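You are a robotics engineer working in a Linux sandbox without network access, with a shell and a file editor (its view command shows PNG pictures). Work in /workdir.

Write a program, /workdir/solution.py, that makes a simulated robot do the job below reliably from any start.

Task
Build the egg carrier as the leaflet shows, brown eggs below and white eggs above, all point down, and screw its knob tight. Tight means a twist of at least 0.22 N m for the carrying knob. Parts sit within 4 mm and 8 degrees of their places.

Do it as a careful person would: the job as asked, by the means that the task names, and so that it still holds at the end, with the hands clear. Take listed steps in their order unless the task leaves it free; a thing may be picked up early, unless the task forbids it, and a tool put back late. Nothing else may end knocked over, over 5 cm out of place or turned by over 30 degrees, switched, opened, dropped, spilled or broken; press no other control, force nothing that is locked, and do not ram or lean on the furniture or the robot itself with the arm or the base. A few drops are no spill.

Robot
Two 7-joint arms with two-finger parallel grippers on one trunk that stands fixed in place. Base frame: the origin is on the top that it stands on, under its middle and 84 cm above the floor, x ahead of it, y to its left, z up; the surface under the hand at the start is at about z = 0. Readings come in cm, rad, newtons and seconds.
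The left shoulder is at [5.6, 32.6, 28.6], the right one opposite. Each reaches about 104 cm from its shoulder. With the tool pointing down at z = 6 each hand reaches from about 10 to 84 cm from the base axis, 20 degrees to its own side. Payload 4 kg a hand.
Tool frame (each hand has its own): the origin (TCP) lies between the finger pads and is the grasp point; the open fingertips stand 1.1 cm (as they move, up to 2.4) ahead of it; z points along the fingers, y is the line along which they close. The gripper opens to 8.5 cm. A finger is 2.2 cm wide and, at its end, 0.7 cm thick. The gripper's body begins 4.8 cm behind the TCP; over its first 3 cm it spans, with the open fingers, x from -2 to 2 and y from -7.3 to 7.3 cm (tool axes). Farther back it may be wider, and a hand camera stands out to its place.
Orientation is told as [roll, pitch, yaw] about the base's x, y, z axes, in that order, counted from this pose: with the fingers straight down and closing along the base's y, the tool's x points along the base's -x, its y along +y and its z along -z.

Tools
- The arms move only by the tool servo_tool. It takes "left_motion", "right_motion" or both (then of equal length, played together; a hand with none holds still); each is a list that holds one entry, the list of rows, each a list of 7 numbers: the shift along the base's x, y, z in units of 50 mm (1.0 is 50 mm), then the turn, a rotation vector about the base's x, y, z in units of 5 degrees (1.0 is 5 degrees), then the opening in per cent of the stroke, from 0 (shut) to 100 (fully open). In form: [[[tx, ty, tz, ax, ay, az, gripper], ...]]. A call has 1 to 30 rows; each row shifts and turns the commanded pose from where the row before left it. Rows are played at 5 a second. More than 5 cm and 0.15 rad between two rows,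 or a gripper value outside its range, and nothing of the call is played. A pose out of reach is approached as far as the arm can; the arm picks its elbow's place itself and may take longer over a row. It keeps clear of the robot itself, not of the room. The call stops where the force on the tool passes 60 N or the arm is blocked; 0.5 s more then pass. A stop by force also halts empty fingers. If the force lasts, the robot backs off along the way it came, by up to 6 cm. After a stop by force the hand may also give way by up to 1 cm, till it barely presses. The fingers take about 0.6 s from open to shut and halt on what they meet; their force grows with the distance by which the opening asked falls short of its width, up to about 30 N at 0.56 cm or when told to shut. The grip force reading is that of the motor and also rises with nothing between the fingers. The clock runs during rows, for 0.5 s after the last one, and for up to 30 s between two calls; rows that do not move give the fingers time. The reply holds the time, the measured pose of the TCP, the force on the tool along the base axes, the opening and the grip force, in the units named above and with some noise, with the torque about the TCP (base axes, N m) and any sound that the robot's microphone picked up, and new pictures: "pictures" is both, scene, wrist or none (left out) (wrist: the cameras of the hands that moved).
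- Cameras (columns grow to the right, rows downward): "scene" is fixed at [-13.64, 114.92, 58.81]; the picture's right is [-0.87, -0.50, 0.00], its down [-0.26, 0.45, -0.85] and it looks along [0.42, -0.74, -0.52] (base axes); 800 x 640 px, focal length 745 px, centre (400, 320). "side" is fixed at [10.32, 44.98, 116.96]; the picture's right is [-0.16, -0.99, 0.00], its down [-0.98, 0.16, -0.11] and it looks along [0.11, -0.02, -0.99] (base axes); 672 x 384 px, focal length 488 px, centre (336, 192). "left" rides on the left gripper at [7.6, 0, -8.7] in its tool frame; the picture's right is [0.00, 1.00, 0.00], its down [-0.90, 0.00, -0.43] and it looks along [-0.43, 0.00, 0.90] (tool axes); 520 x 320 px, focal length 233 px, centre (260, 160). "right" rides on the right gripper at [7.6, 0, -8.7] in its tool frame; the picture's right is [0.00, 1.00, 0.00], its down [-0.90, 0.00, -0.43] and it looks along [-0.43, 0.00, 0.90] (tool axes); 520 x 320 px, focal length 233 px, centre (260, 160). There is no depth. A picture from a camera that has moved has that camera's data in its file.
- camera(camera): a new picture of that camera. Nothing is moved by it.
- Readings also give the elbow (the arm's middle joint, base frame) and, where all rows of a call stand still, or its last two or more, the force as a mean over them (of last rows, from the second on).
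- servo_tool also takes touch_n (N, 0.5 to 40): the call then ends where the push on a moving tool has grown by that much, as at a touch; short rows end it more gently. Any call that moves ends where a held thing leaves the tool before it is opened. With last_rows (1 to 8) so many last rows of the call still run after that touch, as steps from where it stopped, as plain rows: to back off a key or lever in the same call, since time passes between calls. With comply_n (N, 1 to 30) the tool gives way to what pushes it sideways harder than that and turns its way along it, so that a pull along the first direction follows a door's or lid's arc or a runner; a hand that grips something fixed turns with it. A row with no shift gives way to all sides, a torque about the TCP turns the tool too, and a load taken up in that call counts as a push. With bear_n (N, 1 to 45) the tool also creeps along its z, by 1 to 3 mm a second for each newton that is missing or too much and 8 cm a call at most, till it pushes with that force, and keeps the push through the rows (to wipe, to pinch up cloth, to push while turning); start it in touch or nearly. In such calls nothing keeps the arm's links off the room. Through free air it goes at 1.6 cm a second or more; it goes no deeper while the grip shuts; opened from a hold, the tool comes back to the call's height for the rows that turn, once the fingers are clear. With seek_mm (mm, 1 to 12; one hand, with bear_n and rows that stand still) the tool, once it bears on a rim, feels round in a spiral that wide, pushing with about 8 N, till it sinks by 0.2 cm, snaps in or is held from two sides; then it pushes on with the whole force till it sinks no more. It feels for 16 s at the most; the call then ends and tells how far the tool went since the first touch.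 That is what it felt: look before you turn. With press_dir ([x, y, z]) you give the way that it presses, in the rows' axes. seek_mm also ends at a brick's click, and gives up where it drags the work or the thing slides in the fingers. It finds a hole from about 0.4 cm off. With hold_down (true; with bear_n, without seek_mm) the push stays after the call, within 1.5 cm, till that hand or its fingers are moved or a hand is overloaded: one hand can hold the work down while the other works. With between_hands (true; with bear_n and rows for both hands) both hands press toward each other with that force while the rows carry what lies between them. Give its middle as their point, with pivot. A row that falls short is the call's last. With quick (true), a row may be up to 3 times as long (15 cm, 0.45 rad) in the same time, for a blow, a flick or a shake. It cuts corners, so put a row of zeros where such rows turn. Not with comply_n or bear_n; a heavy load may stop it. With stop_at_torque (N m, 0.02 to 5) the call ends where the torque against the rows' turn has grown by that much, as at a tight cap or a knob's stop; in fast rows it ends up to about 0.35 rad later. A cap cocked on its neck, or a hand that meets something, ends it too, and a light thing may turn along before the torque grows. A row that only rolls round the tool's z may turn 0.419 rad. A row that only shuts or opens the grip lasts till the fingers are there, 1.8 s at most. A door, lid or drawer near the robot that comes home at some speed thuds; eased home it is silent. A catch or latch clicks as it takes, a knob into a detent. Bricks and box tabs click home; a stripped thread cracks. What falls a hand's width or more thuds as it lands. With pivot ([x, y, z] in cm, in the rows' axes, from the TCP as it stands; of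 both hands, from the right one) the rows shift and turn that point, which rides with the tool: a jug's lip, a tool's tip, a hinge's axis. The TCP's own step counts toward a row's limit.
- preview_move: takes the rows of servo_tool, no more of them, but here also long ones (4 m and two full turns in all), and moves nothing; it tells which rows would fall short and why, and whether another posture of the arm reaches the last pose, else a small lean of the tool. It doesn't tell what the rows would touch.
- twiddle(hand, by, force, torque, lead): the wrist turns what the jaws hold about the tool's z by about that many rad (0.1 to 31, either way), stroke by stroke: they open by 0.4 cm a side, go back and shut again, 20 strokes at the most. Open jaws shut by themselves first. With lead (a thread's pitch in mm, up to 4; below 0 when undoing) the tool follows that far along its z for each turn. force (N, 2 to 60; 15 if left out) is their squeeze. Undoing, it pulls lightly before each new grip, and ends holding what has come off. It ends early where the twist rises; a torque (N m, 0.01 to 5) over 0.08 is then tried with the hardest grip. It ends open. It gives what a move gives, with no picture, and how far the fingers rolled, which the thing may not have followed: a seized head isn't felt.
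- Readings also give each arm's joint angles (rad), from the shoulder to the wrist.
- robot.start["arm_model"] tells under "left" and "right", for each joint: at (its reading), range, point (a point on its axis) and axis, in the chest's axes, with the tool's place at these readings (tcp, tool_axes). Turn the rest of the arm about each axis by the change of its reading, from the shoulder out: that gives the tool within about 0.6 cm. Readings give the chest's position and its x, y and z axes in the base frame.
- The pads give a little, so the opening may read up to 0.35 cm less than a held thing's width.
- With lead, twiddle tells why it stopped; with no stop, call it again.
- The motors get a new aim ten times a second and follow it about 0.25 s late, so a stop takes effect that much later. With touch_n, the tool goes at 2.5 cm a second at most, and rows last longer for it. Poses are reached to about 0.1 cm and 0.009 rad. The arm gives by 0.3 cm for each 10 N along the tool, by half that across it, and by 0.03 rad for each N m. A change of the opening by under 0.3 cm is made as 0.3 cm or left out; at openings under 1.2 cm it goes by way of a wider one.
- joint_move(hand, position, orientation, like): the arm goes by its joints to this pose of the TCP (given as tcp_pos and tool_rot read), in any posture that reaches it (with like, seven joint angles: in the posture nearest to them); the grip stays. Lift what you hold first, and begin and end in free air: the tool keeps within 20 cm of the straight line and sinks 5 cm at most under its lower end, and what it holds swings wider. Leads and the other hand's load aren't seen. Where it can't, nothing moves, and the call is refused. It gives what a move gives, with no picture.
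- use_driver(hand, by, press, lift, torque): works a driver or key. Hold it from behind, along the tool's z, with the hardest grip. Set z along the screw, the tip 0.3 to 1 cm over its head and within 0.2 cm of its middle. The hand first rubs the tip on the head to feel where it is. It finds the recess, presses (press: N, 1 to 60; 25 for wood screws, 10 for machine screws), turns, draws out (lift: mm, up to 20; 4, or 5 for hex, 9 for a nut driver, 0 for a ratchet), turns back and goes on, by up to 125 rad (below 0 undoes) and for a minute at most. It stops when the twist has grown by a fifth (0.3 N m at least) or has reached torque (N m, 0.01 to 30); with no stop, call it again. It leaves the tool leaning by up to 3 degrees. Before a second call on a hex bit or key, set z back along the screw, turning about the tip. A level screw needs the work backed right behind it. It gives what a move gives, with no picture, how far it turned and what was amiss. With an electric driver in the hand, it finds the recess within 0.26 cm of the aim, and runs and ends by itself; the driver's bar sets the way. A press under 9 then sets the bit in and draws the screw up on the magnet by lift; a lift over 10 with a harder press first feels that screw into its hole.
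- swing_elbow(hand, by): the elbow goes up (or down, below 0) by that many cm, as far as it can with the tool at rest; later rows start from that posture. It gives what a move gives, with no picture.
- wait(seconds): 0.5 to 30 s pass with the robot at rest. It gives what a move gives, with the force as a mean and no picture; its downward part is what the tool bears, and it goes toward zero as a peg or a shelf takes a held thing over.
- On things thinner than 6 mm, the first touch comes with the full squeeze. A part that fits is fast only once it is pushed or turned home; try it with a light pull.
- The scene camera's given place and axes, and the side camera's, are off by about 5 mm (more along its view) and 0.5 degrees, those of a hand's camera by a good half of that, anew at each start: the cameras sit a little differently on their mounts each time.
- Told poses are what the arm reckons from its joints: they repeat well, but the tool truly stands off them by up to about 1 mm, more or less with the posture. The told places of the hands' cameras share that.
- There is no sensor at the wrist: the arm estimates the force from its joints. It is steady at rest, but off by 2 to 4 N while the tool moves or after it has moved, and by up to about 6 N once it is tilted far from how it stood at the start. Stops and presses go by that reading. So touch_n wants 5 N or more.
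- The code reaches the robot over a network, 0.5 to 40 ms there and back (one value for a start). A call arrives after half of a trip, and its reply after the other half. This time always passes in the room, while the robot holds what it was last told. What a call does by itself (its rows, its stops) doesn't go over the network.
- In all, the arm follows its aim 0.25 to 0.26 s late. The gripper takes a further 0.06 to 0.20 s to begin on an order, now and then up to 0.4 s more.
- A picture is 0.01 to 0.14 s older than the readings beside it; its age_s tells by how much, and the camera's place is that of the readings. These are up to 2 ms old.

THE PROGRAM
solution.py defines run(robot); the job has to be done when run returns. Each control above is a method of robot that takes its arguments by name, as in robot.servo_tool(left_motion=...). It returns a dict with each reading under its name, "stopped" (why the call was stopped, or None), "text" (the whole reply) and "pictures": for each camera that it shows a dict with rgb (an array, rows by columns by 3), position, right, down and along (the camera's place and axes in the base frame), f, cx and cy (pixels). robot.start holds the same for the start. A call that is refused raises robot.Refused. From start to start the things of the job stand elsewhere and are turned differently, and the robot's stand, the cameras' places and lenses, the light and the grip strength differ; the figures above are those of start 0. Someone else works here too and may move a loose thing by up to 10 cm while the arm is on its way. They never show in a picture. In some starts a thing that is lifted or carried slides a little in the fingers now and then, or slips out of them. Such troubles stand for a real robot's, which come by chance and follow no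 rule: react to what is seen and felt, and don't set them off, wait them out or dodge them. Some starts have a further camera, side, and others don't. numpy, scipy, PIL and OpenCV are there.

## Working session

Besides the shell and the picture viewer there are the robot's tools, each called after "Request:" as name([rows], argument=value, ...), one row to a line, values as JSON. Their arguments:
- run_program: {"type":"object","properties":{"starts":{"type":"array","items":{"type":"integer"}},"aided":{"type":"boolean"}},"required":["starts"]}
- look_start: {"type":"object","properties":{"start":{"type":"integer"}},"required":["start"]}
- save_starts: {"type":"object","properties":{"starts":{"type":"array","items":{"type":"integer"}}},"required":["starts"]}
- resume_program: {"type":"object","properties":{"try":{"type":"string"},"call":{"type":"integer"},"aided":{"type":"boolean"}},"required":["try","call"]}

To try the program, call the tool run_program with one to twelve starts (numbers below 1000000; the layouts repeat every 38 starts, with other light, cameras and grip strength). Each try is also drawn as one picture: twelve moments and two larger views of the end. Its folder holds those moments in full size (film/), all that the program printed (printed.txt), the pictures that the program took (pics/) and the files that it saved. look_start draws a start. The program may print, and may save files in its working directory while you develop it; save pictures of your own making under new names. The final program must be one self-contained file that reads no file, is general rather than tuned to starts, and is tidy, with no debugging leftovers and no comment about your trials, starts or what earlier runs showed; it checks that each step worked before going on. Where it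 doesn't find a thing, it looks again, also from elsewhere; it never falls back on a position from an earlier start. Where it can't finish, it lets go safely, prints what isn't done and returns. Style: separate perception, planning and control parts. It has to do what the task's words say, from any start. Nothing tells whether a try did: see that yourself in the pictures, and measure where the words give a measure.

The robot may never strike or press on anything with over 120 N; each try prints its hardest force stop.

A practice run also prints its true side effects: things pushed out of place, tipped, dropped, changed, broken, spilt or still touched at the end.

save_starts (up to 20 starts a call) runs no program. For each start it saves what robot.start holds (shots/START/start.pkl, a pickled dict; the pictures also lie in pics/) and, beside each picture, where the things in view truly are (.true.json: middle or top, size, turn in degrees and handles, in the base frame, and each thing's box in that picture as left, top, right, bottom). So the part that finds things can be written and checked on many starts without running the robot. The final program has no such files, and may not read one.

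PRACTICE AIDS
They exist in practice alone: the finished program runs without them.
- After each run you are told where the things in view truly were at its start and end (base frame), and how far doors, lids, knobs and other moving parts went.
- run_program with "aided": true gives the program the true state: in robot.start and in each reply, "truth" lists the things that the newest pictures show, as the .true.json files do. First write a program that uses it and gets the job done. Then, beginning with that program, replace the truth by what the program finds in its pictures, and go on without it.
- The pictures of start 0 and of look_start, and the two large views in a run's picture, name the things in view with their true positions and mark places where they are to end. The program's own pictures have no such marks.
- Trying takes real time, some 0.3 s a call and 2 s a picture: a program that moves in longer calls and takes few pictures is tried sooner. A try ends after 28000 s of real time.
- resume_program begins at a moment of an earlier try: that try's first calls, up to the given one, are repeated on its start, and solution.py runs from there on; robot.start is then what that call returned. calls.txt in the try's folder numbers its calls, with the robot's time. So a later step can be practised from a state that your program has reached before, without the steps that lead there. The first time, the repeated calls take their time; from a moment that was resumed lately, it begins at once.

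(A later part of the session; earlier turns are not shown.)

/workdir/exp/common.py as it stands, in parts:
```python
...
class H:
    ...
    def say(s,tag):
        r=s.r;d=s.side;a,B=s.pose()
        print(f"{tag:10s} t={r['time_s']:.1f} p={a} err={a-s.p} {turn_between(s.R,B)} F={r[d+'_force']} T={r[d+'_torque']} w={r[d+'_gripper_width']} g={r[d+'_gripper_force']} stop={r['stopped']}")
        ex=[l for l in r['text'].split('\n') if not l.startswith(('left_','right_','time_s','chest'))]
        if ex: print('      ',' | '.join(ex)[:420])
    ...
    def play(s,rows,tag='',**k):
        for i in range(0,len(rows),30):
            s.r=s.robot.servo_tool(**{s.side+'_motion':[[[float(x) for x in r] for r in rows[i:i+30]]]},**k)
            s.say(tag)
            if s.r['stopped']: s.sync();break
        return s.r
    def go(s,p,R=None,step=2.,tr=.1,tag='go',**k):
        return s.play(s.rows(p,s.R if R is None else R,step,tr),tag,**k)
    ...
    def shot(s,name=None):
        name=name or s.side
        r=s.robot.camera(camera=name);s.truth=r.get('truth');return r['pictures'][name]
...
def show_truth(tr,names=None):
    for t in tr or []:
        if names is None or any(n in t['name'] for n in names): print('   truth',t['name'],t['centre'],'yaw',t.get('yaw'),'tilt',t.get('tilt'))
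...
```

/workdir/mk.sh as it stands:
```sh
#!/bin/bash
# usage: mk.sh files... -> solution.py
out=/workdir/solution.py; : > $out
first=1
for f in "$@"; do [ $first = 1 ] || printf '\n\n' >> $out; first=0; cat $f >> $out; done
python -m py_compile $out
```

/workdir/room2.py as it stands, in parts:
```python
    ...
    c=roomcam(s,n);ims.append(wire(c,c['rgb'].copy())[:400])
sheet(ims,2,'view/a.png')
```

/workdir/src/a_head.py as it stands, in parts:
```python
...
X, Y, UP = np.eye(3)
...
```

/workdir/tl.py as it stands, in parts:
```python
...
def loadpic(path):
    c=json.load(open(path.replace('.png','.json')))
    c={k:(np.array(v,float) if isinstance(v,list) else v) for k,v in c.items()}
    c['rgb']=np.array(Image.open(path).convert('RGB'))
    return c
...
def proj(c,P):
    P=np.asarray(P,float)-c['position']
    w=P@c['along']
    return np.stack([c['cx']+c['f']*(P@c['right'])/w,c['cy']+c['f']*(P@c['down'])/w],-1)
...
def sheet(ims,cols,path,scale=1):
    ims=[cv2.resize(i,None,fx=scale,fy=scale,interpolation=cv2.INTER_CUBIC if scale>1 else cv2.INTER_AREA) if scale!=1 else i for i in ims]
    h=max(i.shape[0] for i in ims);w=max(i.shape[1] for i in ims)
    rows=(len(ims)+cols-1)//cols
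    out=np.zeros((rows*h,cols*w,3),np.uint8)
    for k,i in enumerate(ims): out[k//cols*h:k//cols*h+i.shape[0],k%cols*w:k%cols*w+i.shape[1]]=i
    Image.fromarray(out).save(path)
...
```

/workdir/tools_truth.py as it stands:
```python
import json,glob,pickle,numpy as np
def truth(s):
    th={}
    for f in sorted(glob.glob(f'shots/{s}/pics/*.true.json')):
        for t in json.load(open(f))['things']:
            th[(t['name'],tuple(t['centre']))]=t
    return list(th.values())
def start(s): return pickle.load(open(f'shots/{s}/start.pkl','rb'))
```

Request:
run_program(starts=[0], aided=true)

```text
start 0: the program ran to its end; ended at 136 s after 109 calls; force stops 0; side effects: none; picture: runs/006_start0/film.png
truly, at the start (base frame, cm): short spacer middle [15.6, 43.9, 1.0], turned -92.0 degrees; egg plate middle [38.5, 16.5, 2.5], turned -90.0 degrees; brown egg middle [24.0, 76.8, 4.6], turned -90.0 degrees; brown egg middle [9.3, 72.6, 2.3], turned 95.0 degrees; brown egg middle [24.0, 64.8, 4.6], turned -90.0 degrees; brown egg middle [30.0, 76.8, 4.6], turned -90.0 degrees; brown egg middle [30.0, 70.8, 4.6], turned -90.0 degrees; brown egg middle [30.0, 64.8, 4.6], turned -90.0 degrees; long spacer middle [36.3, 58.5, 3.5], turned -176.0 degrees; egg plate middle [26.5, -6.7, 2.5], turned 63.0 degrees; white egg middle [36.0, 76.8, 4.6], turned -90.0 degrees; white egg middle [46.4, 51.1, 4.2], turned -175.0 degrees; white egg middle [36.0, 64.8, 4.6], turned -90.0 degrees; white egg middle [42.0, 76.8, 4.6], turned -90.0 degrees; white egg middle [42.0, 70.8, 4.6], turned -90.0 degrees; white egg middle [37.8, 50.8, 4.2], turned -20.0 degrees
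truly, at the end (base frame, cm): short spacer middle [10.6, 36.8, 1.0], turned -90.0 degrees; egg plate middle [27.0, 51.6, 3.7], turned 142.0 degrees; brown egg middle [24.0, 76.8, 4.6], turned -90.0 degrees; brown egg middle [9.3, 72.6, 2.3], turned 95.0 degrees; brown egg middle [31.6, 54.2, 5.4], turned -89.0 degrees; brown egg middle [30.0, 76.8, 4.6], turned -90.0 degrees; brown egg middle [30.0, 70.8, 4.6], turned -90.0 degrees; brown egg middle [27.0, 56.9, 5.4], turned -135.0 degrees; long spacer middle [36.3, 58.5, 3.5], turned -176.0 degrees; egg plate middle [26.5, -6.7, 2.5], turned 63.0 degrees; white egg middle [36.0, 76.8, 4.6], turned -90.0 degrees; white egg middle [46.4, 51.1, 4.2], turned -175.0 degrees; white egg middle [36.0, 64.8, 4.6], turned -90.0 degrees; white egg middle [42.0, 76.8, 4.6], turned -90.0 degrees; white egg middle [42.0, 70.8, 4.6], turned -90.0 degrees; white egg middle [37.8, 50.8, 4.2], turned -20.0 degrees
 F=[1.1, 1.1, 2.5] T=[0.06, 0.01, 0.26] w=4.24 g=1.4 stop=None
       left joints allow a turn about the tool's z of: [4.887, -3.491]
grip 3.80  t=122.9 p=[23.93 65.03  6.24] err=[-0.01   0.007  0.03 ] [-0.001  0.002 -0.   ] F=[0.6, 0.5, 2.5] T=[0.08, 0.02, 0.25] w=4.24 g=17.7 stop=None
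       left joints allow a turn about the tool's z of: [4.887, -3.491]
grip 3.50  t=123.8 p=[23.93 65.03  6.25] err=[-0.01   0.007  0.04 ] [-0.001  0.002 -0.   ] F=[0.5, 0.4, 2.4] T=[0.08, 0.04, 0.25] w=4.24 g=29.4 stop=None
       left joints allow a turn about the tool's z of: [4.887, -3.491]
grip 3.00  t=124.8 p=[23.93 65.03  6.25] err=[-0.01   0.007  0.04 ] [-0.001  0.002 -0.   ] F=[0.5, 0.5, 2.1] T=[0.05, 0.03, 0.25] w=4.24 g=28.9 stop=None
       left joints allow a turn about the tool's z of: [4.887, -3.491]
go         t=126.3 p=[23.92 64.99 13.27] err=[-0.02  -0.033  0.06 ] [ 0.001  0.002 -0.   ] F=[1.9, 1.2, -0.2] T=[-0.09, 0.36, 0.01] w=4.24 g=28.9 stop=None
       left joints allow a turn about the tool's z of: [5.061, -3.665]
to [31.59 54.15  6.15]
best 0 hand 0.24 arm 3.0 slack 0.43 [-1.416  0.472 -0.784  2.019  0.221  0.861 -1.306]
heading 0
route 1
jm         t=127.9 p=[31.58 54.36 14.75] err=[ 0.05  -0.013 -0.01 ] [ 0.001  0.002 -0.   ] F=[0.1, 0.2, 1.1] T=[-0.11, 0.34, 0.15] w=4.24 g=29.1 stop=None
     dq [ 0.053 -0.022  0.074 -0.    -0.046 -0.006  0.048]
go         t=129.8 p=[31.58 54.34  8.5 ] err=[ 0.05  -0.033 -0.06 ] [-0.001  0.002 -0.   ] F=[-0.2, -0.7, 1.7] T=[0.26, 0.0, 0.24] w=4.24 g=29.0 stop=None
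       left joints allow a turn about the tool's z of: [5.411, -3.316]
seat       t=133.0 p=[31.49 54.37  7.24] err=[-0.04  -0.003 -0.02 ] [-0.001  0.002 -0.   ] F=[0.8, 0.0, 1.9] T=[0.12, 0.21, 0.15] w=4.24 g=29.1 stop=None
       left joints allow a turn about the tool's z of: [5.411, -3.316]
grip 5.00  t=134.2 p=[31.49 54.37  7.24] err=[-0.04  -0.003 -0.02 ] [-0.001  0.002 -0.   ] F=[0.6, -0.1, 2.7] T=[0.12, 0.18, 0.16] w=5.08 g=0.0 stop=None
       left joints allow a turn about the tool's z of: [5.411, -3.316]
go         t=135.5 p=[31.58 54.35 14.77] err=[ 0.05  -0.023  0.01 ] [ 0.001  0.002 -0.   ] F=[0.0, 0.3, 0.0] T=[-0.04, 0.21, 0.05] w=5.08 g=0.1 stop=None
       left joints allow a turn about the tool's z of: [5.585, -3.316]
   truth short spacer [10.6, 36.8, 1.0] yaw -90.0 tilt 90
   truth brown egg [9.3, 72.6, 2.3] yaw 95.0 tilt 114
   truth brown egg [31.6, 54.2, 5.4] yaw -89.0 tilt 0
   truth brown egg [27.0, 56.9, 5.4] yaw -135.0 tilt 0
```

```bash
cd /workdir && grep -v "joints allow" runs/006_start0/printed.txt | cut -c1-230 | sed 's/stop=None//' | head -120
```

```text
best 0 hand 3.0 arm 3.0 slack 0.46 [ 1.383 -0.55   0.912  2.072  0.43   1.442  2.533]
route 2
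jm         t=2.8 p=[ 32.7  -10.76  47.86] err=[-0.03  -0.033 -0.019] [ 0.004  0.004 -0.004] F=[1.7, 1.4, 0.3] T=[0.02, 0.42, -0.11] w=8.53 g=0.1 
     dq [-0.016  0.    -0.009  0.002 -0.008 -0.001  0.004]
jm         t=5.2 p=[ 27.99 -36.03  29.98] err=[-0.01 -0.03 -0.02] [ 0.005 -0.002  0.004] F=[1.4, -0.2, 1.7] T=[0.23, 0.38, -0.03] w=8.53 g=0.1 
     dq [ 0.003 -0.009  0.001  0.     0.001  0.001  0.001]
best 71 hand 0.09 arm 3.0 slack 0.36 [-0.992  0.989 -1.014  2.164  0.689  1.42   2.573]
heading 356.0
route 3
jm         t=11.0 p=[19.16 41.19 29.54] err=[-0.015 -0.044  0.013] [ 0.003 -0.001  0.   ] F=[1.3, 0.1, 2.1] T=[0.16, 0.23, 0.12] w=8.53 g=0.1 
     dq [ 0.036 -0.01   0.044  0.001 -0.005  0.001  0.009]
jm         t=20.0 p=[14.39 44.91 11.39] err=[0.028 0.001 0.067] [0.003 0.    0.003] F=[-0.1, -0.4, 2.5] T=[-0.08, -0.08, 0.15] w=8.53 g=0.1 
     dq [-0.001  0.001 -0.003 -0.001 -0.001  0.005 -0.005]
jm         t=20.9 p=[17.2  43.88  9.59] err=[-0.016 -0.036 -0.023] [0.004 0.002 0.001] F=[-0.7, 1.6, 2.4] T=[-0.24, -0.22, 0.5] w=8.53 g=0.2 
     dq [ 0.002  0.002 -0.    -0.002 -0.     0.002 -0.007]
grip 3.50  t=22.1 p=[17.21 43.87  9.58] err=[-0.006 -0.046 -0.033] [-0.001 -0.002  0.001] F=[-1.2, 1.0, 2.1] T=[-0.19, -0.26, 0.38] w=3.48 g=0.1 
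go         t=23.4 p=[17.19 43.88  3.6 ] err=[-0.026 -0.036 -0.013] [-0.003  0.001  0.002] F=[-0.3, 2.0, 3.0] T=[-0.19, -0.25, 0.53] w=3.48 g=0.1 
go         t=24.3 p=[17.24 43.94  2.63] err=[0.024 0.024 0.017] [-0.001 -0.001  0.001] F=[-1.2, 0.7, 2.0] T=[-0.03, -0.28, 0.27] w=3.48 g=0.1 
grip 0.00  t=25.7 p=[17.24 43.94  2.63] err=[0.024 0.024 0.017] [-0.002 -0.     0.002] F=[-1.1, 0.9, 2.0] T=[-0.05, -0.25, 0.3] w=0.0 g=24.3 
go         t=27.2 p=[17.23 43.93  9.67] err=[0.014 0.014 0.057] [-0.001 -0.003  0.001] F=[0.6, -0.7, -0.9] T=[0.1, 0.2, 0.04] w=0.0 g=24.4 
best 21 hand 0.14 arm 3.0 slack 0.4 [-1.421  0.321  0.001  1.983 -0.574  1.438 -0.607]
heading 315
route 3
jm         t=32.8 p=[23.6  38.55 19.5 ] err=[-0.065  0.008 -0.011] [-0.001 -0.001 -0.   ] F=[-0.9, 0.7, 3.0] T=[0.09, -0.14, 0.18] w=0.0 g=24.2 
     dq [ 0.013 -0.004  0.021  0.001 -0.006  0.003  0.015]
jm         t=36.1 p=[23.33 48.49 23.87] err=[ 0.027  0.013 -0.009] [ 0.001 -0.002  0.001] F=[0.9, -0.1, 1.9] T=[0.11, 0.08, 0.06] w=0.0 g=23.8 
     dq [-0.007  0.001 -0.011 -0.001  0.001 -0.003 -0.003]
jm         t=38.7 p=[25.93 52.68 25.62] err=[-0.011 -0.039  0.005] [ 0.003 -0.002 -0.001] F=[0.2, 1.1, 1.8] T=[0.1, 0.05, -0.1] w=0.0 g=23.9 
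     dq [-0.015 -0.002 -0.02   0.     0.003 -0.005 -0.002]
go         t=39.8 p=[25.94 52.65 24.09] err=[-0.001 -0.069 -0.025] [ 0.002 -0.002 -0.004] F=[0.3, 1.2, 3.2] T=[0.1, 0.29, 0.05] w=0.0 g=24.8 
enter      t=41.8 p=[25.92 52.78 22.95] err=[-0.021  0.061  0.335] [ 0.004 -0.001 -0.003] F=[0.3, -0.1, 2.6] T=[0.11, 0.31, 0.09] w=0.0 g=24.3 stop=stopped in row 6 (left hand): the force on the tool changed by as much as was aske
seek       t=46.2 p=[25.48 53.2  22.35] err=[-0.44  0.42 -0.6 ] [-0.02  -0.009  0.004] F=[1.1, 0.6, 2.5] T=[0.15, 0.27, 0.03] w=0.0 g=24.1 stop=stopped in row 2 (left hand): it sank and bears again, or is held from two sides; the 
down       t=47.3 p=[25.44 53.32 22.21] err=[-0.04   0.12   7.795] [ 0.001 -0.001  0.001] F=[-1.0, 1.4, 2.5] T=[0.18, 0.21, 0.16] w=0.0 g=23.7 stop=stopped in row 3 (left hand): the force on the tool changed by as much as was aske
down       t=48.3 p=[25.47 53.27 22.26] err=[-0.01   0.07  16.045] [-0.001 -0.002 -0.001] F=[-1.2, 0.7, 4.9] T=[-0.05, 0.24, -0.01] w=0.0 g=24.4 stop=stopped in row 3 (left hand): the force on the tool changed by as much as was as
seat       t=49.5 p=[25.46 53.28 22.25] err=[-0.02   0.08  17.335] [-0.     0.002  0.001] F=[-0.2, 0.9, 3.0] T=[0.02, 0.33, -0.02] w=0.0 g=22.0 stop=stopped in row 3 (left hand): the force on the tool changed by as much as was ask
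grip 2.80  t=50.8 p=[25.53 53.19 22.25] err=[ 0.07 -0.09  0.  ] [ 0.    -0.001  0.001] F=[-0.8, 0.8, 1.4] T=[-0.04, 0.24, 0.09] w=2.81 g=0.0 
go         t=51.8 p=[25.51 53.18 24.23] err=[ 0.05 -0.1  -0.02] [ 0.002  0.001 -0.001] F=[0.3, 1.9, 1.1] T=[-0.16, 0.17, -0.19] w=2.81 g=0.1 
go         t=52.7 p=[25.48 53.15 26.62] err=[ 0.    -0.05   0.005] [0.002 0.001 0.001] F=[1.4, 0.1, 0.0] T=[-0.1, 0.11, -0.13] w=2.81 g=0.0 
   truth short spacer [10.6, 36.8, 1.0] yaw -90.0 tilt 90
   truth egg plate [38.5, 16.5, 2.5] yaw -90.0 tilt 0
   truth long spacer [36.3, 58.5, 3.5] yaw -176.0 tilt 0
   truth egg plate [26.5, -6.7, 2.5] yaw 63.0 tilt 0
best 9 hand 0.7 arm 3.0 slack 0.37 [-1.488 -0.806 -1.943  2.121 -0.398  0.599  2.048]
heading 135
route 2
jm         t=57.3 p=[34.3  31.71 26.41] err=[-0.022  0.015  0.033] [ 0.001 -0.003 -0.002] F=[-0.7, 1.2, 1.2] T=[-0.08, 0.16, 0.13] w=2.81 g=0.0 
     dq [ 0.141  0.008  0.124  0.005  0.01  -0.013 -0.017]
jm         t=61.8 p=[38.04 16.   11.64] err=[ 0.03 -0.01 -0.01] [ 0.001 -0.004 -0.   ] F=[-1.0, 0.8, 0.4] T=[-0.09, 0.02, 0.07] w=2.81 g=0.0 
     dq [-0.008  0.014 -0.022  0.001  0.038 -0.013 -0.039]
grip 3.70  t=63.1 p=[38.03 16.01 11.63] err=[ 0.02 -0.   -0.02] [ 0.001 -0.004 -0.   ] F=[-1.0, 0.7, 0.3] T=[-0.06, 0.02, 0.08] w=3.67 g=0.1 
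go         t=64.4 p=[38.04 16.07  5.57] err=[ 0.03  0.06 -0.08] [ 0.004 -0.004 -0.   ] F=[-1.8, 0.4, 1.5] T=[-0.21, -0.13, 0.09] w=3.67 g=0.1 
go         t=65.3 p=[37.99 16.04  4.66] err=[-0.02  0.03  0.01] [ 0.002 -0.003 -0.001] F=[-0.2, 0.1, 2.2] T=[-0.05, 0.15, 0.21] w=3.67 g=0.0 
grip 0.00  t=66.5 p=[37.99 16.04  4.66] err=[-0.02  0.03  0.01] [ 0.002 -0.003 -0.001] F=[-0.3, 0.0, 2.8] T=[0.01, 0.28, 0.23] w=2.16 g=30.0 
go         t=68.0 p=[38.02 16.03 11.68] err=[0.01 0.02 0.03] [ 0.    -0.002 -0.001] F=[0.3, -0.4, -1.6] T=[0.08, 0.05, 0.02] w=2.16 g=30.1 
best 4 hand 0.79 arm 3.0 slack 0.48 [-1.776  0.402 -0.895  1.823 -0.114  1.373 -0.921]
heading 240
route 2
REFUSED it found no way there; nothing moved
jm         t=70.9 p=[37.59 21.39 19.89] err=[0.037 0.002 0.003] [0.003 0.001 0.002] F=[0.1, -0.7, -1.0] T=[0.14, 0.06, -0.01] w=2.16 g=30.0 
     dq [-0.002  0.002 -0.007 -0.002  0.008  0.001 -0.011]
jm         t=73.6 p=[34.14 28.29 25.35] err=[-0.003  0.02  -0.034] [ 0.003  0.002 -0.   ] F=[-1.0, 0.9, 0.5] T=[-0.11, -0.12, 0.0] w=2.16 g=29.6 
     dq [-0.011 -0.021  0.011 -0.002 -0.022  0.01   0.029]
REFUSED it found no way there; nothing moved
REFUSED it found no way there; nothing moved
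jm         t=75.9 p=[34.31 36.14 28.49] err=[-0.016  0.035 -0.044] [-0.001  0.    -0.003] F=[1.5, -2.0, 1.4] T=[0.38, 0.24, 0.02] w=2.16 g=29.6 
     dq [ 0.078  0.014  0.063  0.001  0.015 -0.006 -0.019]
jm         t=78.0 p=[31.79 44.89 28.79] err=[ 0.013  0.051 -0.036] [-0.002  0.002 -0.002] F=[1.1, 0.2, 1.2] T=[0.16, 0.23, 0.18] w=2.16 g=29.7 
     dq [ 0.077 -0.017  0.095 -0.002 -0.021  0.008  0.027]
jm         t=80.1 p=[26.83 52.24 26.25] err=[ 0.009  0.071 -0.   ] [ 0.    -0.002  0.001] F=[0.3, -0.4, 0.8] T=[0.04, 0.01, 0.15] w=2.16 g=29.8 
     dq [ 0.048 -0.023  0.076  0.001 -0.029  0.006  0.04 ]
go         t=81.2 p=[26.84 52.16 24.72] err=[ 0.019 -0.009 -0.03 ] [ 0.    -0.002 -0.   ] F=[0.1, 0.1, 3.3] T=[0.16, 0.07, 0.11] w=2.16 g=30.1 
enter      t=83.0 p=[26.78 52.13 23.22] err=[-0.041 -0.039 -0.03 ] [ 0.    -0.002 -0.   ] F=[2.3, -0.3, 2.2] T=[0.2, 0.33, -0.08] w=2.16 g=30.0 
down       t=86.5 p=[26.79 52.17 16.06] err=[-0.031  0.001  0.01 ] [ 0.    -0.002 -0.   ] F=[0.2, -1.5, 2.1] T=[0.28, 0.03, 0.44] w=2.13 g=30.0 
down       t=89.6 p=[26.9  52.12 11.16] err=[ 0.079 -0.049  2.31 ] [-0.001 -0.002 -0.001] F=[0.7, 0.5, 5.6] T=[0.27, 0.34, 0.04] w=2.13 g=29.6 stop=stopped in row 13 (left hand): the force on the tool changed by as much as was ask
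seat       t=90.7 p=[26.87 52.16 11.15] err=[ 0.049 -0.009  3.6  ] [ 0.001  0.    -0.   ] F=[-0.1, -0.7, 4.2] T=[0.35, 0.23, 0.14] w=2.13 g=29.5 stop=stopped in row 3 (left hand): the force on the tool changed by as much as was as
grip 3.00  t=91.9 p=[26.87 52.16 11.15] err=[0. 0. 0.] [0. 0. 0.] F=[0.3, -0.9, 3.4] T=[0.4, 0.22, 0.15] w=3.05 g=0.1 
go         t=92.8 p=[26.83 52.19 13.16] err=[-0.04  0.03  0.01] [ 0.002 -0.     0.   ] F=[-0.4, 0.6, 0.6] T=[-0.15, 0.09, 0.0] w=3.05 g=0.1 
go         t=94.9 p=[26.73 52.16 27.27] err=[-0.091 -0.009  0.02 ] [ 0.002 -0.     0.   ] F=[1.4, 0.2, 0.0] T=[-0.15, 0.29, 0.04] w=3.05 g=0.0 
   truth short spacer [10.6, 36.8, 1.0] yaw -90.0 tilt 90
   truth egg plate [27.0, 51.6, 3.7] yaw 142.0 tilt 0
   truth long spacer [36.3, 58.5, 3.5] yaw -176.0 tilt 0
   truth egg plate [26.5, -6.7, 2.5] yaw 63.0 tilt 0
egg [30.  64.8  4.6]
best 21 hand 0.57 arm 3.0 slack 0.58 [-1.518  0.566 -0.656  1.881  0.218  0.833 -1.569]
heading 315
route 1
jm         t=97.7 p=[29.82 64.98 13.18] err=[-0.017  0.017 -0.03 ] [-0.002  0.002 -0.006] F=[-0.6, 0.1, 3.0] T=[-0.06, -0.05, 0.26] w=3.05 g=0.1 
     dq [ 0.017 -0.004  0.024 -0.003 -0.017  0.001  0.021]
grip 5.18  t=98.8 p=[29.81 64.98 13.19] err=[-0.027  0.017 -0.02 ] [-0.     0.002  0.003] F=[-0.9, 0.2, 3.6] T=[-0.03, -0.07, 0.26] w=5.24 g=0.1 
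go         t=99.9 p=[29.87 64.93  7.16] err=[ 0.033 -0.033 -0.05 ] [-0.002  0.002  0.003] F=[-0.4, 0.7, 1.3] T=[-0.12, 0.19, 0.14] w=5.24 g=0.2 
go         t=100.9 p=[29.9  64.97  6.16] err=[ 0.063  0.007 -0.05 ] [-0.002  0.002  0.003] F=[0.3, 0.6, 2.3] T=[-0.15, 0.17, 0.27] w=5.24 g=0.0 
grip 4.30  t=102.0 p=[29.89 64.97  6.24] err=[0.053 0.007 0.03 ] [-0.002  0.002  0.003] F=[0.6, -0.3, 1.2] T=[-0.03, 0.16, 0.21] w=4.32 g=0.0 
grip 4.20  t=102.9 p=[29.89 64.97  6.23] err=[0.053 0.007 0.02 ] [-0.002  0.002  0.003] F=[0.6, -0.2, 1.3] T=[-0.03, 0.17, 0.21] w=4.32 g=0.0 
grip 4.10  t=103.8 p=[29.88 64.96  6.24] err=[ 0.043 -0.003  0.03 ] [-0.002  0.002  0.003] F=[0.2, -0.2, 2.0] T=[-0.08, 0.17, 0.2] w=4.29 g=4.5 
grip 4.00  t=105.0 p=[29.88 64.96  6.25] err=[ 0.043 -0.003  0.04 ] [-0.002  0.002  0.003] F=[0.3, 0.1, 1.8] T=[-0.09, 0.17, 0.2] w=4.24 g=7.8 
go         t=106.5 p=[29.81 64.99 13.25] err=[-0.027  0.027  0.04 ] [-0.     0.002  0.003] F=[1.2, 0.8, -0.4] T=[-0.24, 0.25, -0.08] w=4.24 g=7.5 
to [27.   56.8   6.15]
best 21 hand 0.52 arm 3.0 slack 0.44 [-1.528  0.475 -0.779  2.012  0.257  0.923 -0.954]
heading 315
route 1
jm         t=108.9 p=[27.01 57.01 14.73] err=[ 0.01  -0.021 -0.03 ] [-0.001  0.002 -0.001] F=[0.9, 1.1, 1.3] T=[-0.08, 0.34, 0.03] w=4.24 g=7.8 
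     dq [-0.025  0.015 -0.043 -0.003  0.029  0.009 -0.034]
go         t=110.8 p=[27.02 57.06  8.55] err=[ 0.02   0.029 -0.01 ] [-0.001  0.002  0.001] F=[1.2, -0.1, 1.3] T=[0.08, 0.19, 0.29] w=4.24 g=7.6 
seat       t=114.2 p=[27.04 57.05  7.29] err=[0.04  0.019 0.03 ] [-0.001  0.002  0.001] F=[0.5, -0.2, 1.8] T=[-0.06, 0.3, 0.12] w=4.24 g=7.7 
grip 5.00  t=115.3 p=[27.04 57.07  7.28] err=[0.04  0.039 0.02 ] [-0.001  0.002  0.001] F=[0.5, -0.1, 2.4] T=[-0.08, 0.29, 0.12] w=5.08 g=0.0 
go         t=116.6 p=[26.98 56.98 14.85] err=[-0.02  -0.051  0.09 ] [0.002 0.    0.002] F=[0.1, 1.0, 0.2] T=[-0.14, 0.21, 0.07] w=5.08 g=0.0 
   truth short spacer [10.6, 36.8, 1.0] yaw -90.0 tilt 90
   truth brown egg [9.3, 72.6, 2.3] yaw 95.0 tilt 114
   truth brown egg [27.0, 56.9, 5.4] yaw -135.0 tilt 0
egg [24.  64.8  4.6]
best 19 hand 0.57 arm 3.0 slack 0.57 [-1.615  0.563 -0.66   1.89   0.258  0.93  -0.989]
heading 285
route 1
jm         t=117.9 p=[23.91 65.01 13.2 ] err=[-0.03  -0.013 -0.01 ] [-0.002  0.002  0.002] F=[0.1, 0.8, 1.9] T=[-0.16, -0.07, 0.09] w=5.08 g=0.0 
     dq [ 0.013 -0.004  0.019 -0.002 -0.014 -0.001  0.013]
grip 5.18  t=118.6 p=[23.92 65.01 13.2 ] err=[-0.02  -0.013 -0.01 ] [ 0.001  0.002 -0.   ] F=[0.2, 0.8, 1.9] T=[-0.17, -0.06, 0.08] w=5.08 g=0.0 
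go         t=119.8 p=[24.   64.99  7.15] err=[ 0.06  -0.033 -0.06 ] [-0.001  0.002 -0.002] F=[1.7, -0.4, 3.1] T=[0.23, 0.36, 0.19] w=5.08 g=0.2 
go         t=120.7 p=[23.91 65.01  6.21] err=[-0.03  -0.013  0.   ] [-0.001  0.002 -0.   ] F=[0.7, 0.7, 2.4] T=[0.03, 0.11, 0.25] w=5.08 g=0.1 
grip 4.20  t=121.8 p=[23.92 65.02  6.23] err=[-0.02  -0.003  0.02 ] [-0.001  0.002 -0.   ] F=[1.1, 1.1, 2.5] T=[0.06, 0.01, 0.26] w=4.24 g=1.4 
grip 3.80  t=122.9 p=[23.93 65.03  6.24] err=[-0.01   0.007  0.03 ] [-0.001  0.002 -0.   ] F=[0.6, 0.5, 2.5] T=[0.08, 0.02, 0.25] w=4.24 g=17.7 
```

```bash
cd /workdir && ls runs/006_start0/pics | grep png | tr '\n' ' '; cat > /tmp/v.py <<'E'
import sys; sys.path.insert(0,'/workdir')
from tl import *
fs=sorted(glob.glob('runs/006_start0/pics/*_left.png'))[1:]
ims=[]
for f in fs:
    im=loadpic(f)['rgb'].copy();cv2.putText(im,f[-12:-9],(5,20),0,.7,(255,0,0),2);ims.append(im)
sheet([ims[i] for i in (0,1,2,3,8,9,10,11,12,13,14,15,16,17,18,19,20,22)],3,'view/a.png')
E
python /tmp/v.py
```

```text
000_left.png 000_right.png 000_scene.png 000_side.png 009_left.png 015_left.png 017_left.png 023_left.png 025_left.png 026_scene.png 028_left.png 034_left.png 039_left.png 040_scene.png 044_left.png 049_left.png 052_left.png 063_left.png 065_left.png 066_scene.png 068_left.png 073_left.png 078_left.png 079_scene.png 081_left.png 090_left.png 093_left.png 095_left.png 097_left.png 100_left.png 103_left.png 104_scene.png 106_left.png 115_left.png 117_left.png 119_left.png 122_left.png 124_left.png 127_left.png 128_scene.png 
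```

View /workdir/view/a.png

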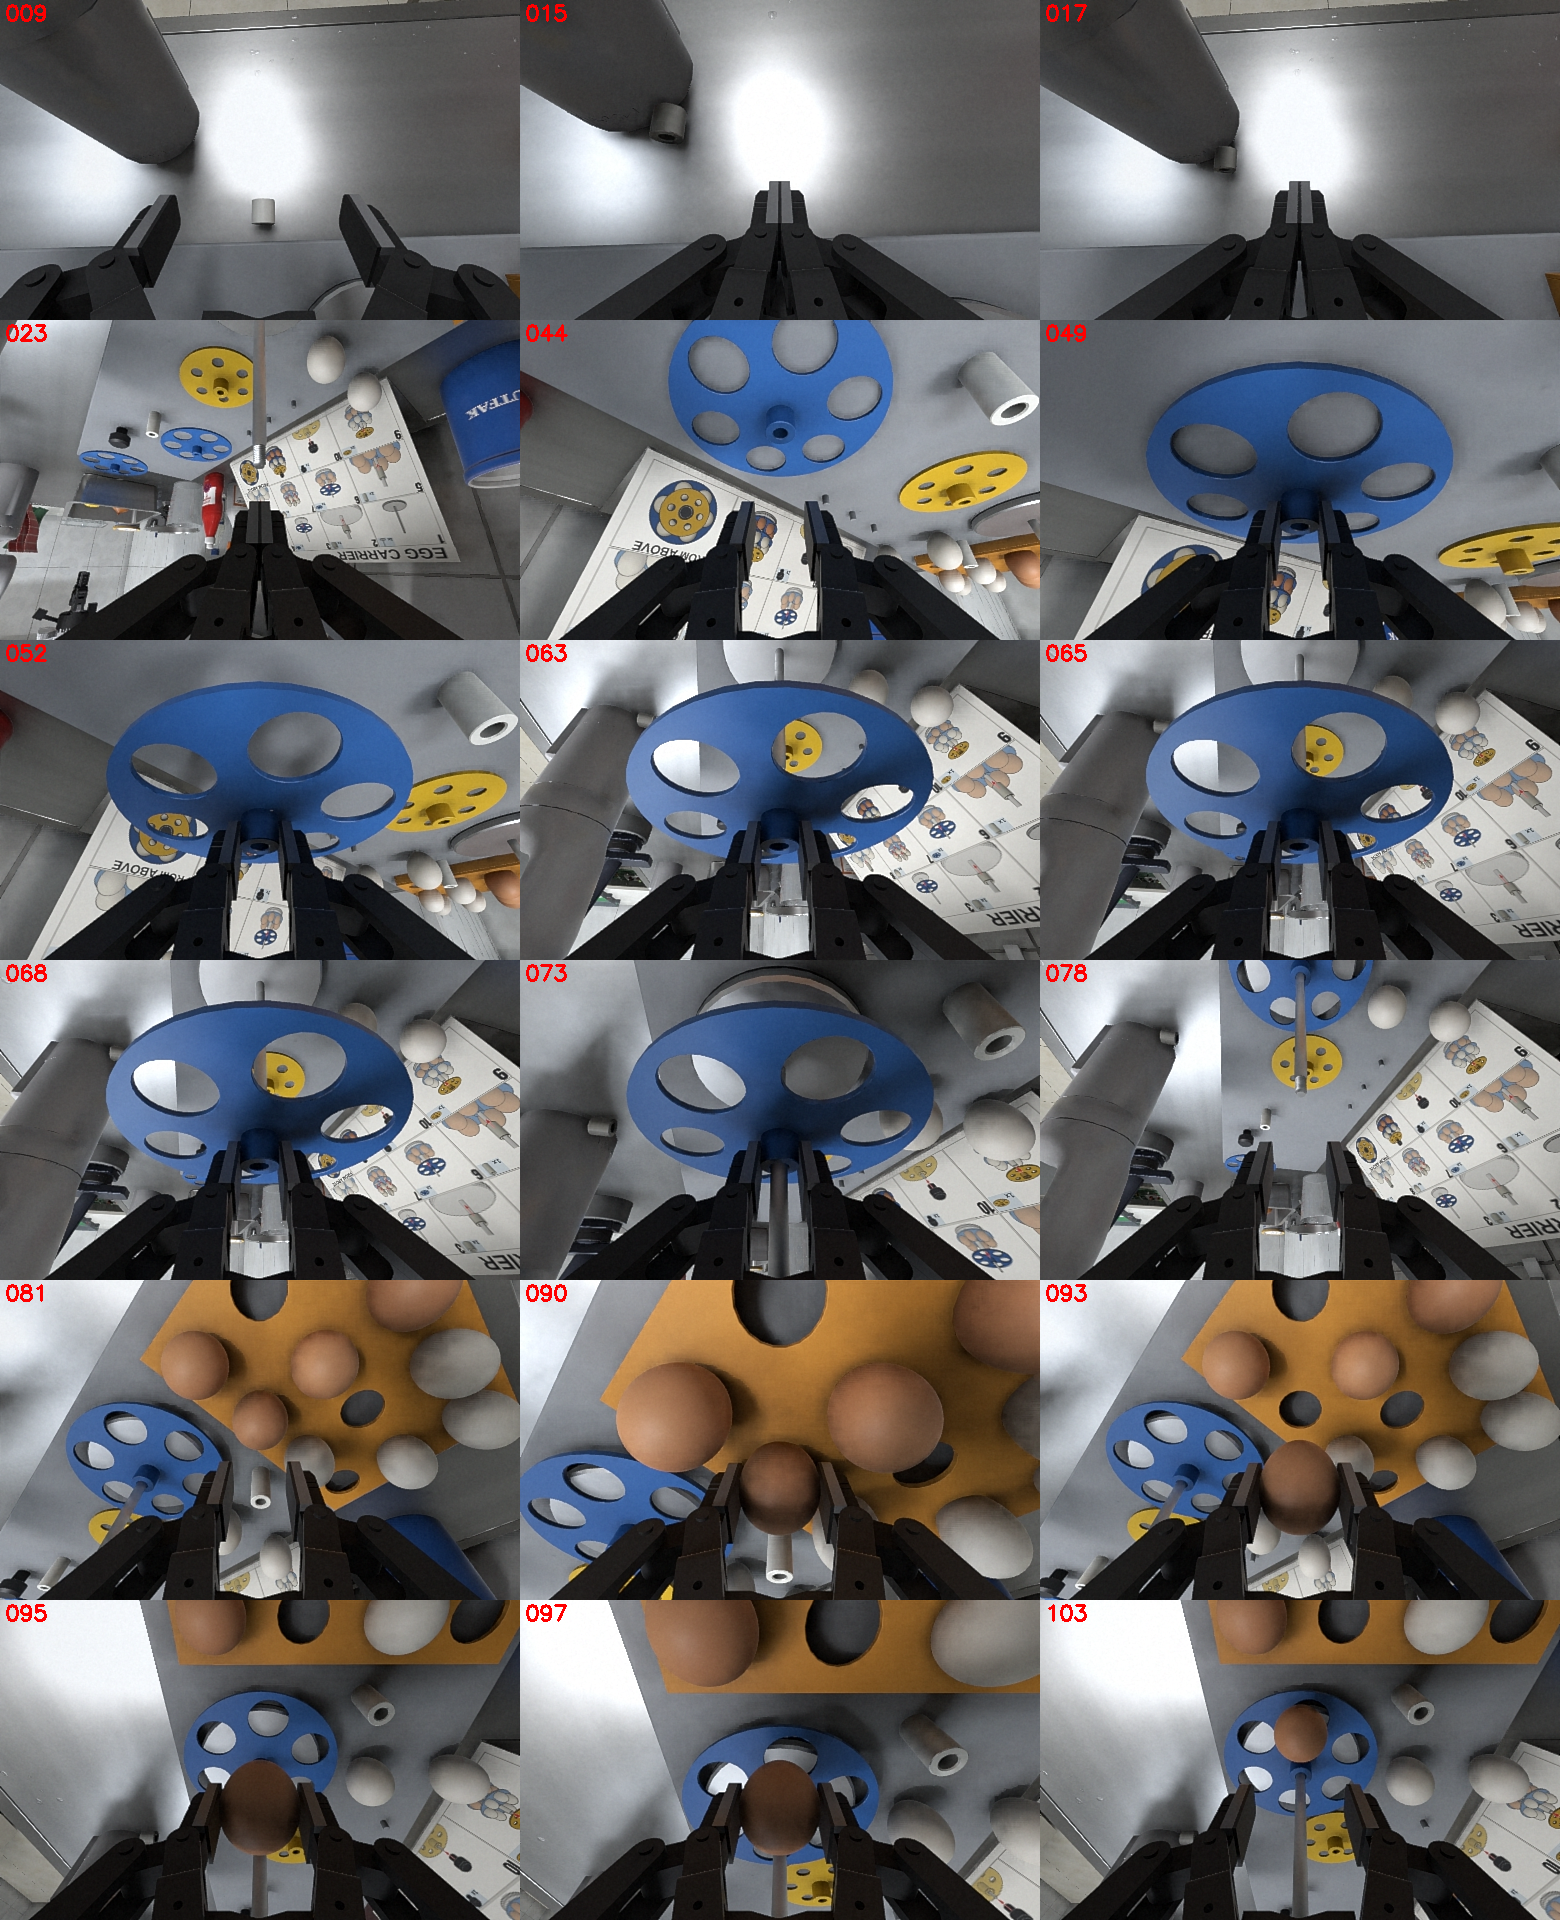

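```bash
cd /workdir && grep -nE " (81\.2|83\.0|86\.5|89\.6) s" runs/006_start0/calls.txt; sed -i "s/if not l.startswith(('left_','right_','time_s','chest'))\]/if not l.startswith(('left_','right_','time_s','chest')) and 'joints allow' not in l and l.strip()]/" exp/common.py
cat > exp/e3.py <<'E'
def run(robot):
    L=H(robot,'left');L.grip=0.
    L.p=np.array([26.821,52.169,L.p[2]])
    for i in range(8):
        L.go(L.p-1.*UP,step=.5,touch_n=20,tag='down')
        L.play([[0]*6+[0]]*2,'still')
        if L.r['stopped'] or abs(L.r['left_force'][2])>12: break
    L.shot();L.shot('scene');L.shot('side');show_truth(L.truth,['plate'])
    for d in ((.1,0,0),(-.2,0,0),(.1,.1,0),(0,-.2,0),(0,.1,0)):
        L.go(L.p+d,tag='aside');L.play([[0]*6+[0]]*2,'still')
    L.go(L.p-2*UP,step=.3,comply_n=2,tag='comply')
    L.shot()
E
./mk.sh src/a_head.py src/b_parts.py src/c_robot.py src/e_space.py exp/arm.py exp/common.py exp/e3.py
```

```text
49:49 81.2 s servo_tool
50:50 81.2 s camera
51:51 81.2 s camera
52:52 83.0 s servo_tool
53:53 83.0 s camera
54:54 86.5 s servo_tool
55:55 89.6 s servo_tool
```

Request:
resume_program(try="006_start0", call=54, aided=true)

```text
start 0: the program ran to its end; ended at 112 s after 31 calls; force stops 0; side effects: carrier base is still touched; carrier plate0 is still touched; picture: runs/007_start0/film.png
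truly, at the start (base frame, cm): short spacer middle [15.6, 43.9, 1.0], turned -92.0 degrees; egg plate middle [38.5, 16.5, 2.5], turned -90.0 degrees; brown egg middle [24.0, 76.8, 4.6], turned -90.0 degrees; brown egg middle [9.3, 72.6, 2.3], turned 95.0 degrees; brown egg middle [24.0, 64.8, 4.6], turned -90.0 degrees; brown egg middle [30.0, 76.8, 4.6], turned -90.0 degrees; brown egg middle [30.0, 70.8, 4.6], turned -90.0 degrees; brown egg middle [30.0, 64.8, 4.6], turned -90.0 degrees; long spacer middle [36.3, 58.5, 3.5], turned -176.0 degrees; egg plate middle [26.5, -6.7, 2.5], turned 63.0 degrees; white egg middle [36.0, 76.8, 4.6], turned -90.0 degrees; white egg middle [46.4, 51.1, 4.2], turned -175.0 degrees; white egg middle [36.0, 64.8, 4.6], turned -90.0 degrees; white egg middle [42.0, 76.8, 4.6], turned -90.0 degrees; white egg middle [42.0, 70.8, 4.6], turned -90.0 degrees; white egg middle [37.8, 50.8, 4.2], turned -20.0 degrees
truly, at the end (base frame, cm): short spacer middle [10.6, 36.8, 1.0], turned -90.0 degrees; egg plate middle [27.0, 51.5, 7.0], turned 143.0 degrees; brown egg middle [24.0, 76.8, 4.6], turned -90.0 degrees; brown egg middle [9.3, 72.6, 2.3], turned 95.0 degrees; brown egg middle [24.0, 64.8, 4.6], turned -90.0 degrees; brown egg middle [30.0, 76.8, 4.6], turned -90.0 degrees; brown egg middle [30.0, 70.8, 4.6], turned -90.0 degrees; brown egg middle [30.0, 64.8, 4.6], turned -90.0 degrees; long spacer middle [36.3, 58.5, 3.5], turned -176.0 degrees; egg plate middle [26.5, -6.7, 2.5], turned 63.0 degrees; white egg middle [36.0, 76.8, 4.6], turned -90.0 degrees; white egg middle [46.4, 51.1, 4.2], turned -175.0 degrees; white egg middle [36.0, 64.8, 4.6], turned -90.0 degrees; white egg middle [42.0, 76.8, 4.6], turned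 -90.0 degrees; white egg middle [42.0, 70.8, 4.6], turned -90.0 degrees; white egg middle [37.8, 50.8, 4.2], turned -20.0 degrees
g as the tool got
still      t=99.9 p=[26.89 52.16 11.17] err=[ 0.01 -0.01  0.  ] [0. 0. 0.] F=[-0.1, 0.8, 0.6] T=[-0.13, 0.08, 0.2] w=2.13 g=30.2 stop=None
down       t=101.0 p=[26.9  52.15 11.18] err=[ 0.02 -0.02  1.01] [0. 0. 0.] F=[0.5, -0.3, 4.0] T=[0.02, 0.16, 0.14] w=2.13 g=29.3 stop=stopped in row 2 (left hand): the force on the tool changed by as much as was asked; the commanded pose now lies on the row's line, as far along as the tool got
       stopped in row 2 (left hand): the force on the tool changed by as much as was asked; the commanded pose now lies on the row's line, as far along as the tool got
still      t=102.0 p=[26.9  52.15 11.18] err=[0. 0. 0.] [0. 0. 0.] F=[1.0, -0.1, 3.1] T=[-0.06, 0.33, 0.11] w=2.13 g=29.8 stop=None
   truth egg plate [27.1, 51.5, 9.0] yaw 144.0 tilt 0
   truth egg plate [26.5, -6.7, 2.5] yaw 63.0 tilt 0
aside      t=102.8 p=[26.9  52.15 11.18] err=[-0.1  0.   0. ] [0. 0. 0.] F=[0.9, -0.4, 2.6] T=[0.03, 0.22, 0.14] w=2.13 g=30.0 stop=None
still      t=103.7 p=[26.9  52.15 11.18] err=[-0.1  0.   0. ] [0. 0. 0.] F=[0.9, -0.2, 2.6] T=[0.0, 0.2, 0.13] w=2.13 g=29.6 stop=None
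aside      t=104.4 p=[26.81 52.17 11.16] err=[ 0.01  0.02 -0.02] [ 0.    -0.002  0.001] F=[3.0, -0.4, 1.0] T=[-0.04, 0.18, 0.12] w=2.13 g=29.7 stop=None
still      t=105.3 p=[26.8  52.16 11.16] err=[ 0.    0.01 -0.02] [ 0.    -0.002  0.001] F=[3.3, -0.6, 1.1] T=[-0.04, 0.18, 0.12] w=2.13 g=29.4 stop=None
aside      t=106.0 p=[26.81 52.17 11.15] err=[-0.09 -0.08 -0.03] [-0.003  0.001 -0.001] F=[1.6, -2.3, 1.9] T=[-0.03, 0.16, 0.1] w=2.13 g=30.1 stop=None
still      t=107.0 p=[26.82 52.18 11.15] err=[-0.08 -0.07 -0.03] [-0.003  0.001 -0.001] F=[1.7, -2.0, 1.5] T=[-0.06, 0.15, 0.1] w=2.13 g=30.2 stop=None
aside      t=107.7 p=[26.84 52.16 11.14] err=[-0.06  0.11 -0.04] [-0.003 -0.001  0.   ] F=[0.4, 2.4, 1.7] T=[-0.19, 0.14, 0.1] w=2.13 g=29.8 stop=None
still      t=108.6 p=[26.85 52.13 11.14] err=[-0.05  0.08 -0.04] [-0.006 -0.003  0.001] F=[0.2, 2.6, 1.7] T=[-0.19, 0.14, 0.08] w=2.13 g=29.8 stop=None
aside      t=109.3 p=[26.85 52.14 11.15] err=[-0.05 -0.01 -0.03] [-0.005 -0.001  0.   ] F=[0.3, 2.2, 1.5] T=[-0.18, 0.14, 0.09] w=2.13 g=29.8 stop=None
still      t=110.3 p=[26.84 52.15 11.15] err=[-0.06  0.   -0.03] [-0.003 -0.001  0.   ] F=[0.4, 1.6, 1.6] T=[-0.1, 0.15, 0.09] w=2.13 g=30.0 stop=None
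comply     t=112.2 p=[26.82 52.22  9.13] err=[-0.08  0.07 -0.05] [-0.014 -0.003 -0.001] F=[0.7, 0.7, 5.0] T=[-0.41, 0.22, 0.14] w=2.13 g=30.0 stop=None
```

```bash
cd /workdir; d=$(ls -d runs/* | tail -1); echo $d; cut -c1-260 $d/printed.txt | sed 's/stop=None//' | head -24
```

```text
runs/007_start0
down       t=87.5 p=[26.82 52.12 15.06] err=[-0.001 -0.049  0.   ] [0. 0. 0.] F=[-0.4, -0.1, 3.7] T=[0.19, 0.13, 0.43] w=2.13 g=30.0 
still      t=88.4 p=[26.82 52.14 15.09] err=[-0.001 -0.029  0.03 ] [0. 0. 0.] F=[-0.4, -0.1, 3.7] T=[0.19, 0.13, 0.43] w=2.13 g=29.9 
down       t=89.3 p=[26.83 52.11 14.06] err=[ 0.009 -0.059  0.   ] [0. 0. 0.] F=[0.2, 0.0, 4.3] T=[0.3, 0.29, 0.22] w=2.13 g=29.5 
still      t=90.2 p=[26.83 52.12 14.09] err=[ 0.009 -0.049  0.03 ] [0. 0. 0.] F=[0.4, -0.1, 4.0] T=[0.3, 0.29, 0.21] w=2.13 g=29.2 
down       t=91.2 p=[26.85 52.17 13.06] err=[0.029 0.001 0.   ] [0. 0. 0.] F=[0.9, 0.7, 3.5] T=[0.14, 0.22, 0.26] w=2.13 g=29.4 
still      t=92.1 p=[26.85 52.16 13.08] err=[ 0.029 -0.009  0.02 ] [0. 0. 0.] F=[1.0, 0.5, 3.7] T=[0.17, 0.23, 0.27] w=2.13 g=30.3 
down       t=93.0 p=[26.84 52.13 12.  ] err=[ 0.019 -0.039 -0.06 ] [0. 0. 0.] F=[0.4, 0.8, 3.5] T=[0.18, 0.29, 0.2] w=2.13 g=30.2 
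still      t=93.9 p=[26.84 52.15 12.03] err=[ 0.019 -0.019 -0.03 ] [0. 0. 0.] F=[0.4, 0.7, 3.4] T=[0.19, 0.28, 0.19] w=2.13 g=29.6 
down       t=94.9 p=[26.85 52.14 11.17] err=[ 0.029 -0.029  0.11 ] [-0.002  0.001 -0.001] F=[0.6, 1.5, 5.9] T=[-0.05, 0.21, 0.2] w=2.13 g=29.7 
still      t=95.8 p=[26.85 52.14 11.17] err=[ 0.029 -0.029  0.11 ] [-0.002  0.001 -0.001] F=[0.7, 1.1, 5.9] T=[0.0, 0.21, 0.2] w=2.13 g=30.3 
down       t=96.9 p=[26.9  52.14 11.19] err=[ 0.079 -0.029  1.13 ] [ 0.    -0.002  0.001] F=[-0.1, 0.2, 4.3] T=[0.01, 0.11, 0.22] w=2.13 g=29.1 stop=stopped in row 2 (left hand): the force on the tool changed by as much as was asked; the commanded pose now lie
       stopped in row 2 (left hand): the force on the tool changed by as much as was asked; the commanded pose now lies on the row's line, as far along as the tool got
still      t=97.8 p=[26.9  52.15 11.19] err=[0.   0.01 0.  ] [-0.     0.002 -0.001] F=[0.0, 0.1, 3.0] T=[0.02, 0.12, 0.22] w=2.13 g=29.8 
down       t=99.0 p=[26.88 52.17 11.17] err=[-0.02  0.03  0.98] [-0.     0.002 -0.001] F=[0.2, 0.7, 1.1] T=[-0.15, 0.16, 0.21] w=2.13 g=30.0 stop=stopped in row 2 (left hand): the force on the tool changed by as much as was asked; the commanded pose now lies o
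       stopped in row 2 (left hand): the force on the tool changed by as much as was asked; the commanded pose now lies on the row's line, as far along as the tool got
still      t=99.9 p=[26.89 52.16 11.17] err=[ 0.01 -0.01  0.  ] [0. 0. 0.] F=[-0.1, 0.8, 0.6] T=[-0.13, 0.08, 0.2] w=2.13 g=30.2 
down       t=101.0 p=[26.9  52.15 11.18] err=[ 0.02 -0.02  1.01] [0. 0. 0.] F=[0.5, -0.3, 4.0] T=[0.02, 0.16, 0.14] w=2.13 g=29.3 stop=stopped in row 2 (left hand): the force on the tool changed by as much as was asked; the commanded pose now lies on the row's
       stopped in row 2 (left hand): the force on the tool changed by as much as was asked; the commanded pose now lies on the row's line, as far along as the tool got
still      t=102.0 p=[26.9  52.15 11.18] err=[0. 0. 0.] [0. 0. 0.] F=[1.0, -0.1, 3.1] T=[-0.06, 0.33, 0.11] w=2.13 g=29.8 
   truth egg plate [27.1, 51.5, 9.0] yaw 144.0 tilt 0
   truth egg plate [26.5, -6.7, 2.5] yaw 63.0 tilt 0
aside      t=102.8 p=[26.9  52.15 11.18] err=[-0.1  0.   0. ] [0. 0. 0.] F=[0.9, -0.4, 2.6] T=[0.03, 0.22, 0.14] w=2.13 g=30.0 
still      t=103.7 p=[26.9  52.15 11.18] err=[-0.1  0.   0. ] [0. 0. 0.] F=[0.9, -0.2, 2.6] T=[0.0, 0.2, 0.13] w=2.13 g=29.6 
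aside      t=104.4 p=[26.81 52.17 11.16] err=[ 0.01  0.02 -0.02] [ 0.    -0.002  0.001] F=[3.0, -0.4, 1.0] T=[-0.04, 0.18, 0.12] w=2.13 g=29.7 
```

```bash
cd /workdir && ls runs/007_start0/pics | grep png | tr '\n' ' '; cat > /tmp/v.py <<'E'
import sys; sys.path.insert(0,'/workdir')
from tl import *
c=loadpic(sorted(glob.glob('runs/007_start0/pics/*_scene.png'))[-1])
u,v=proj(c,[27,53,18]).astype(int)
a=cv2.resize(c['rgb'][v-130:v+130,u-110:u+110],None,fx=3.5,fy=3.5,interpolation=cv2.INTER_CUBIC)
a=(255*(a/255)**.6).astype(np.uint8)
c=loadpic(sorted(glob.glob('runs/006_start0/pics/040_scene.png'))[-1])
u,v=proj(c,[27,53,32]).astype(int)
b=cv2.resize(c['rgb'][max(0,v-130):v+130,u-110:u+110],None,fx=3.5,fy=3.5,interpolation=cv2.INTER_CUBIC)
b=(255*(b/255)**.6).astype(np.uint8)
sheet([a,b],2,'view/a.png')
E
python /tmp/v.py
```

```text
088_left.png 089_scene.png 090_side.png 103_left.png 
```

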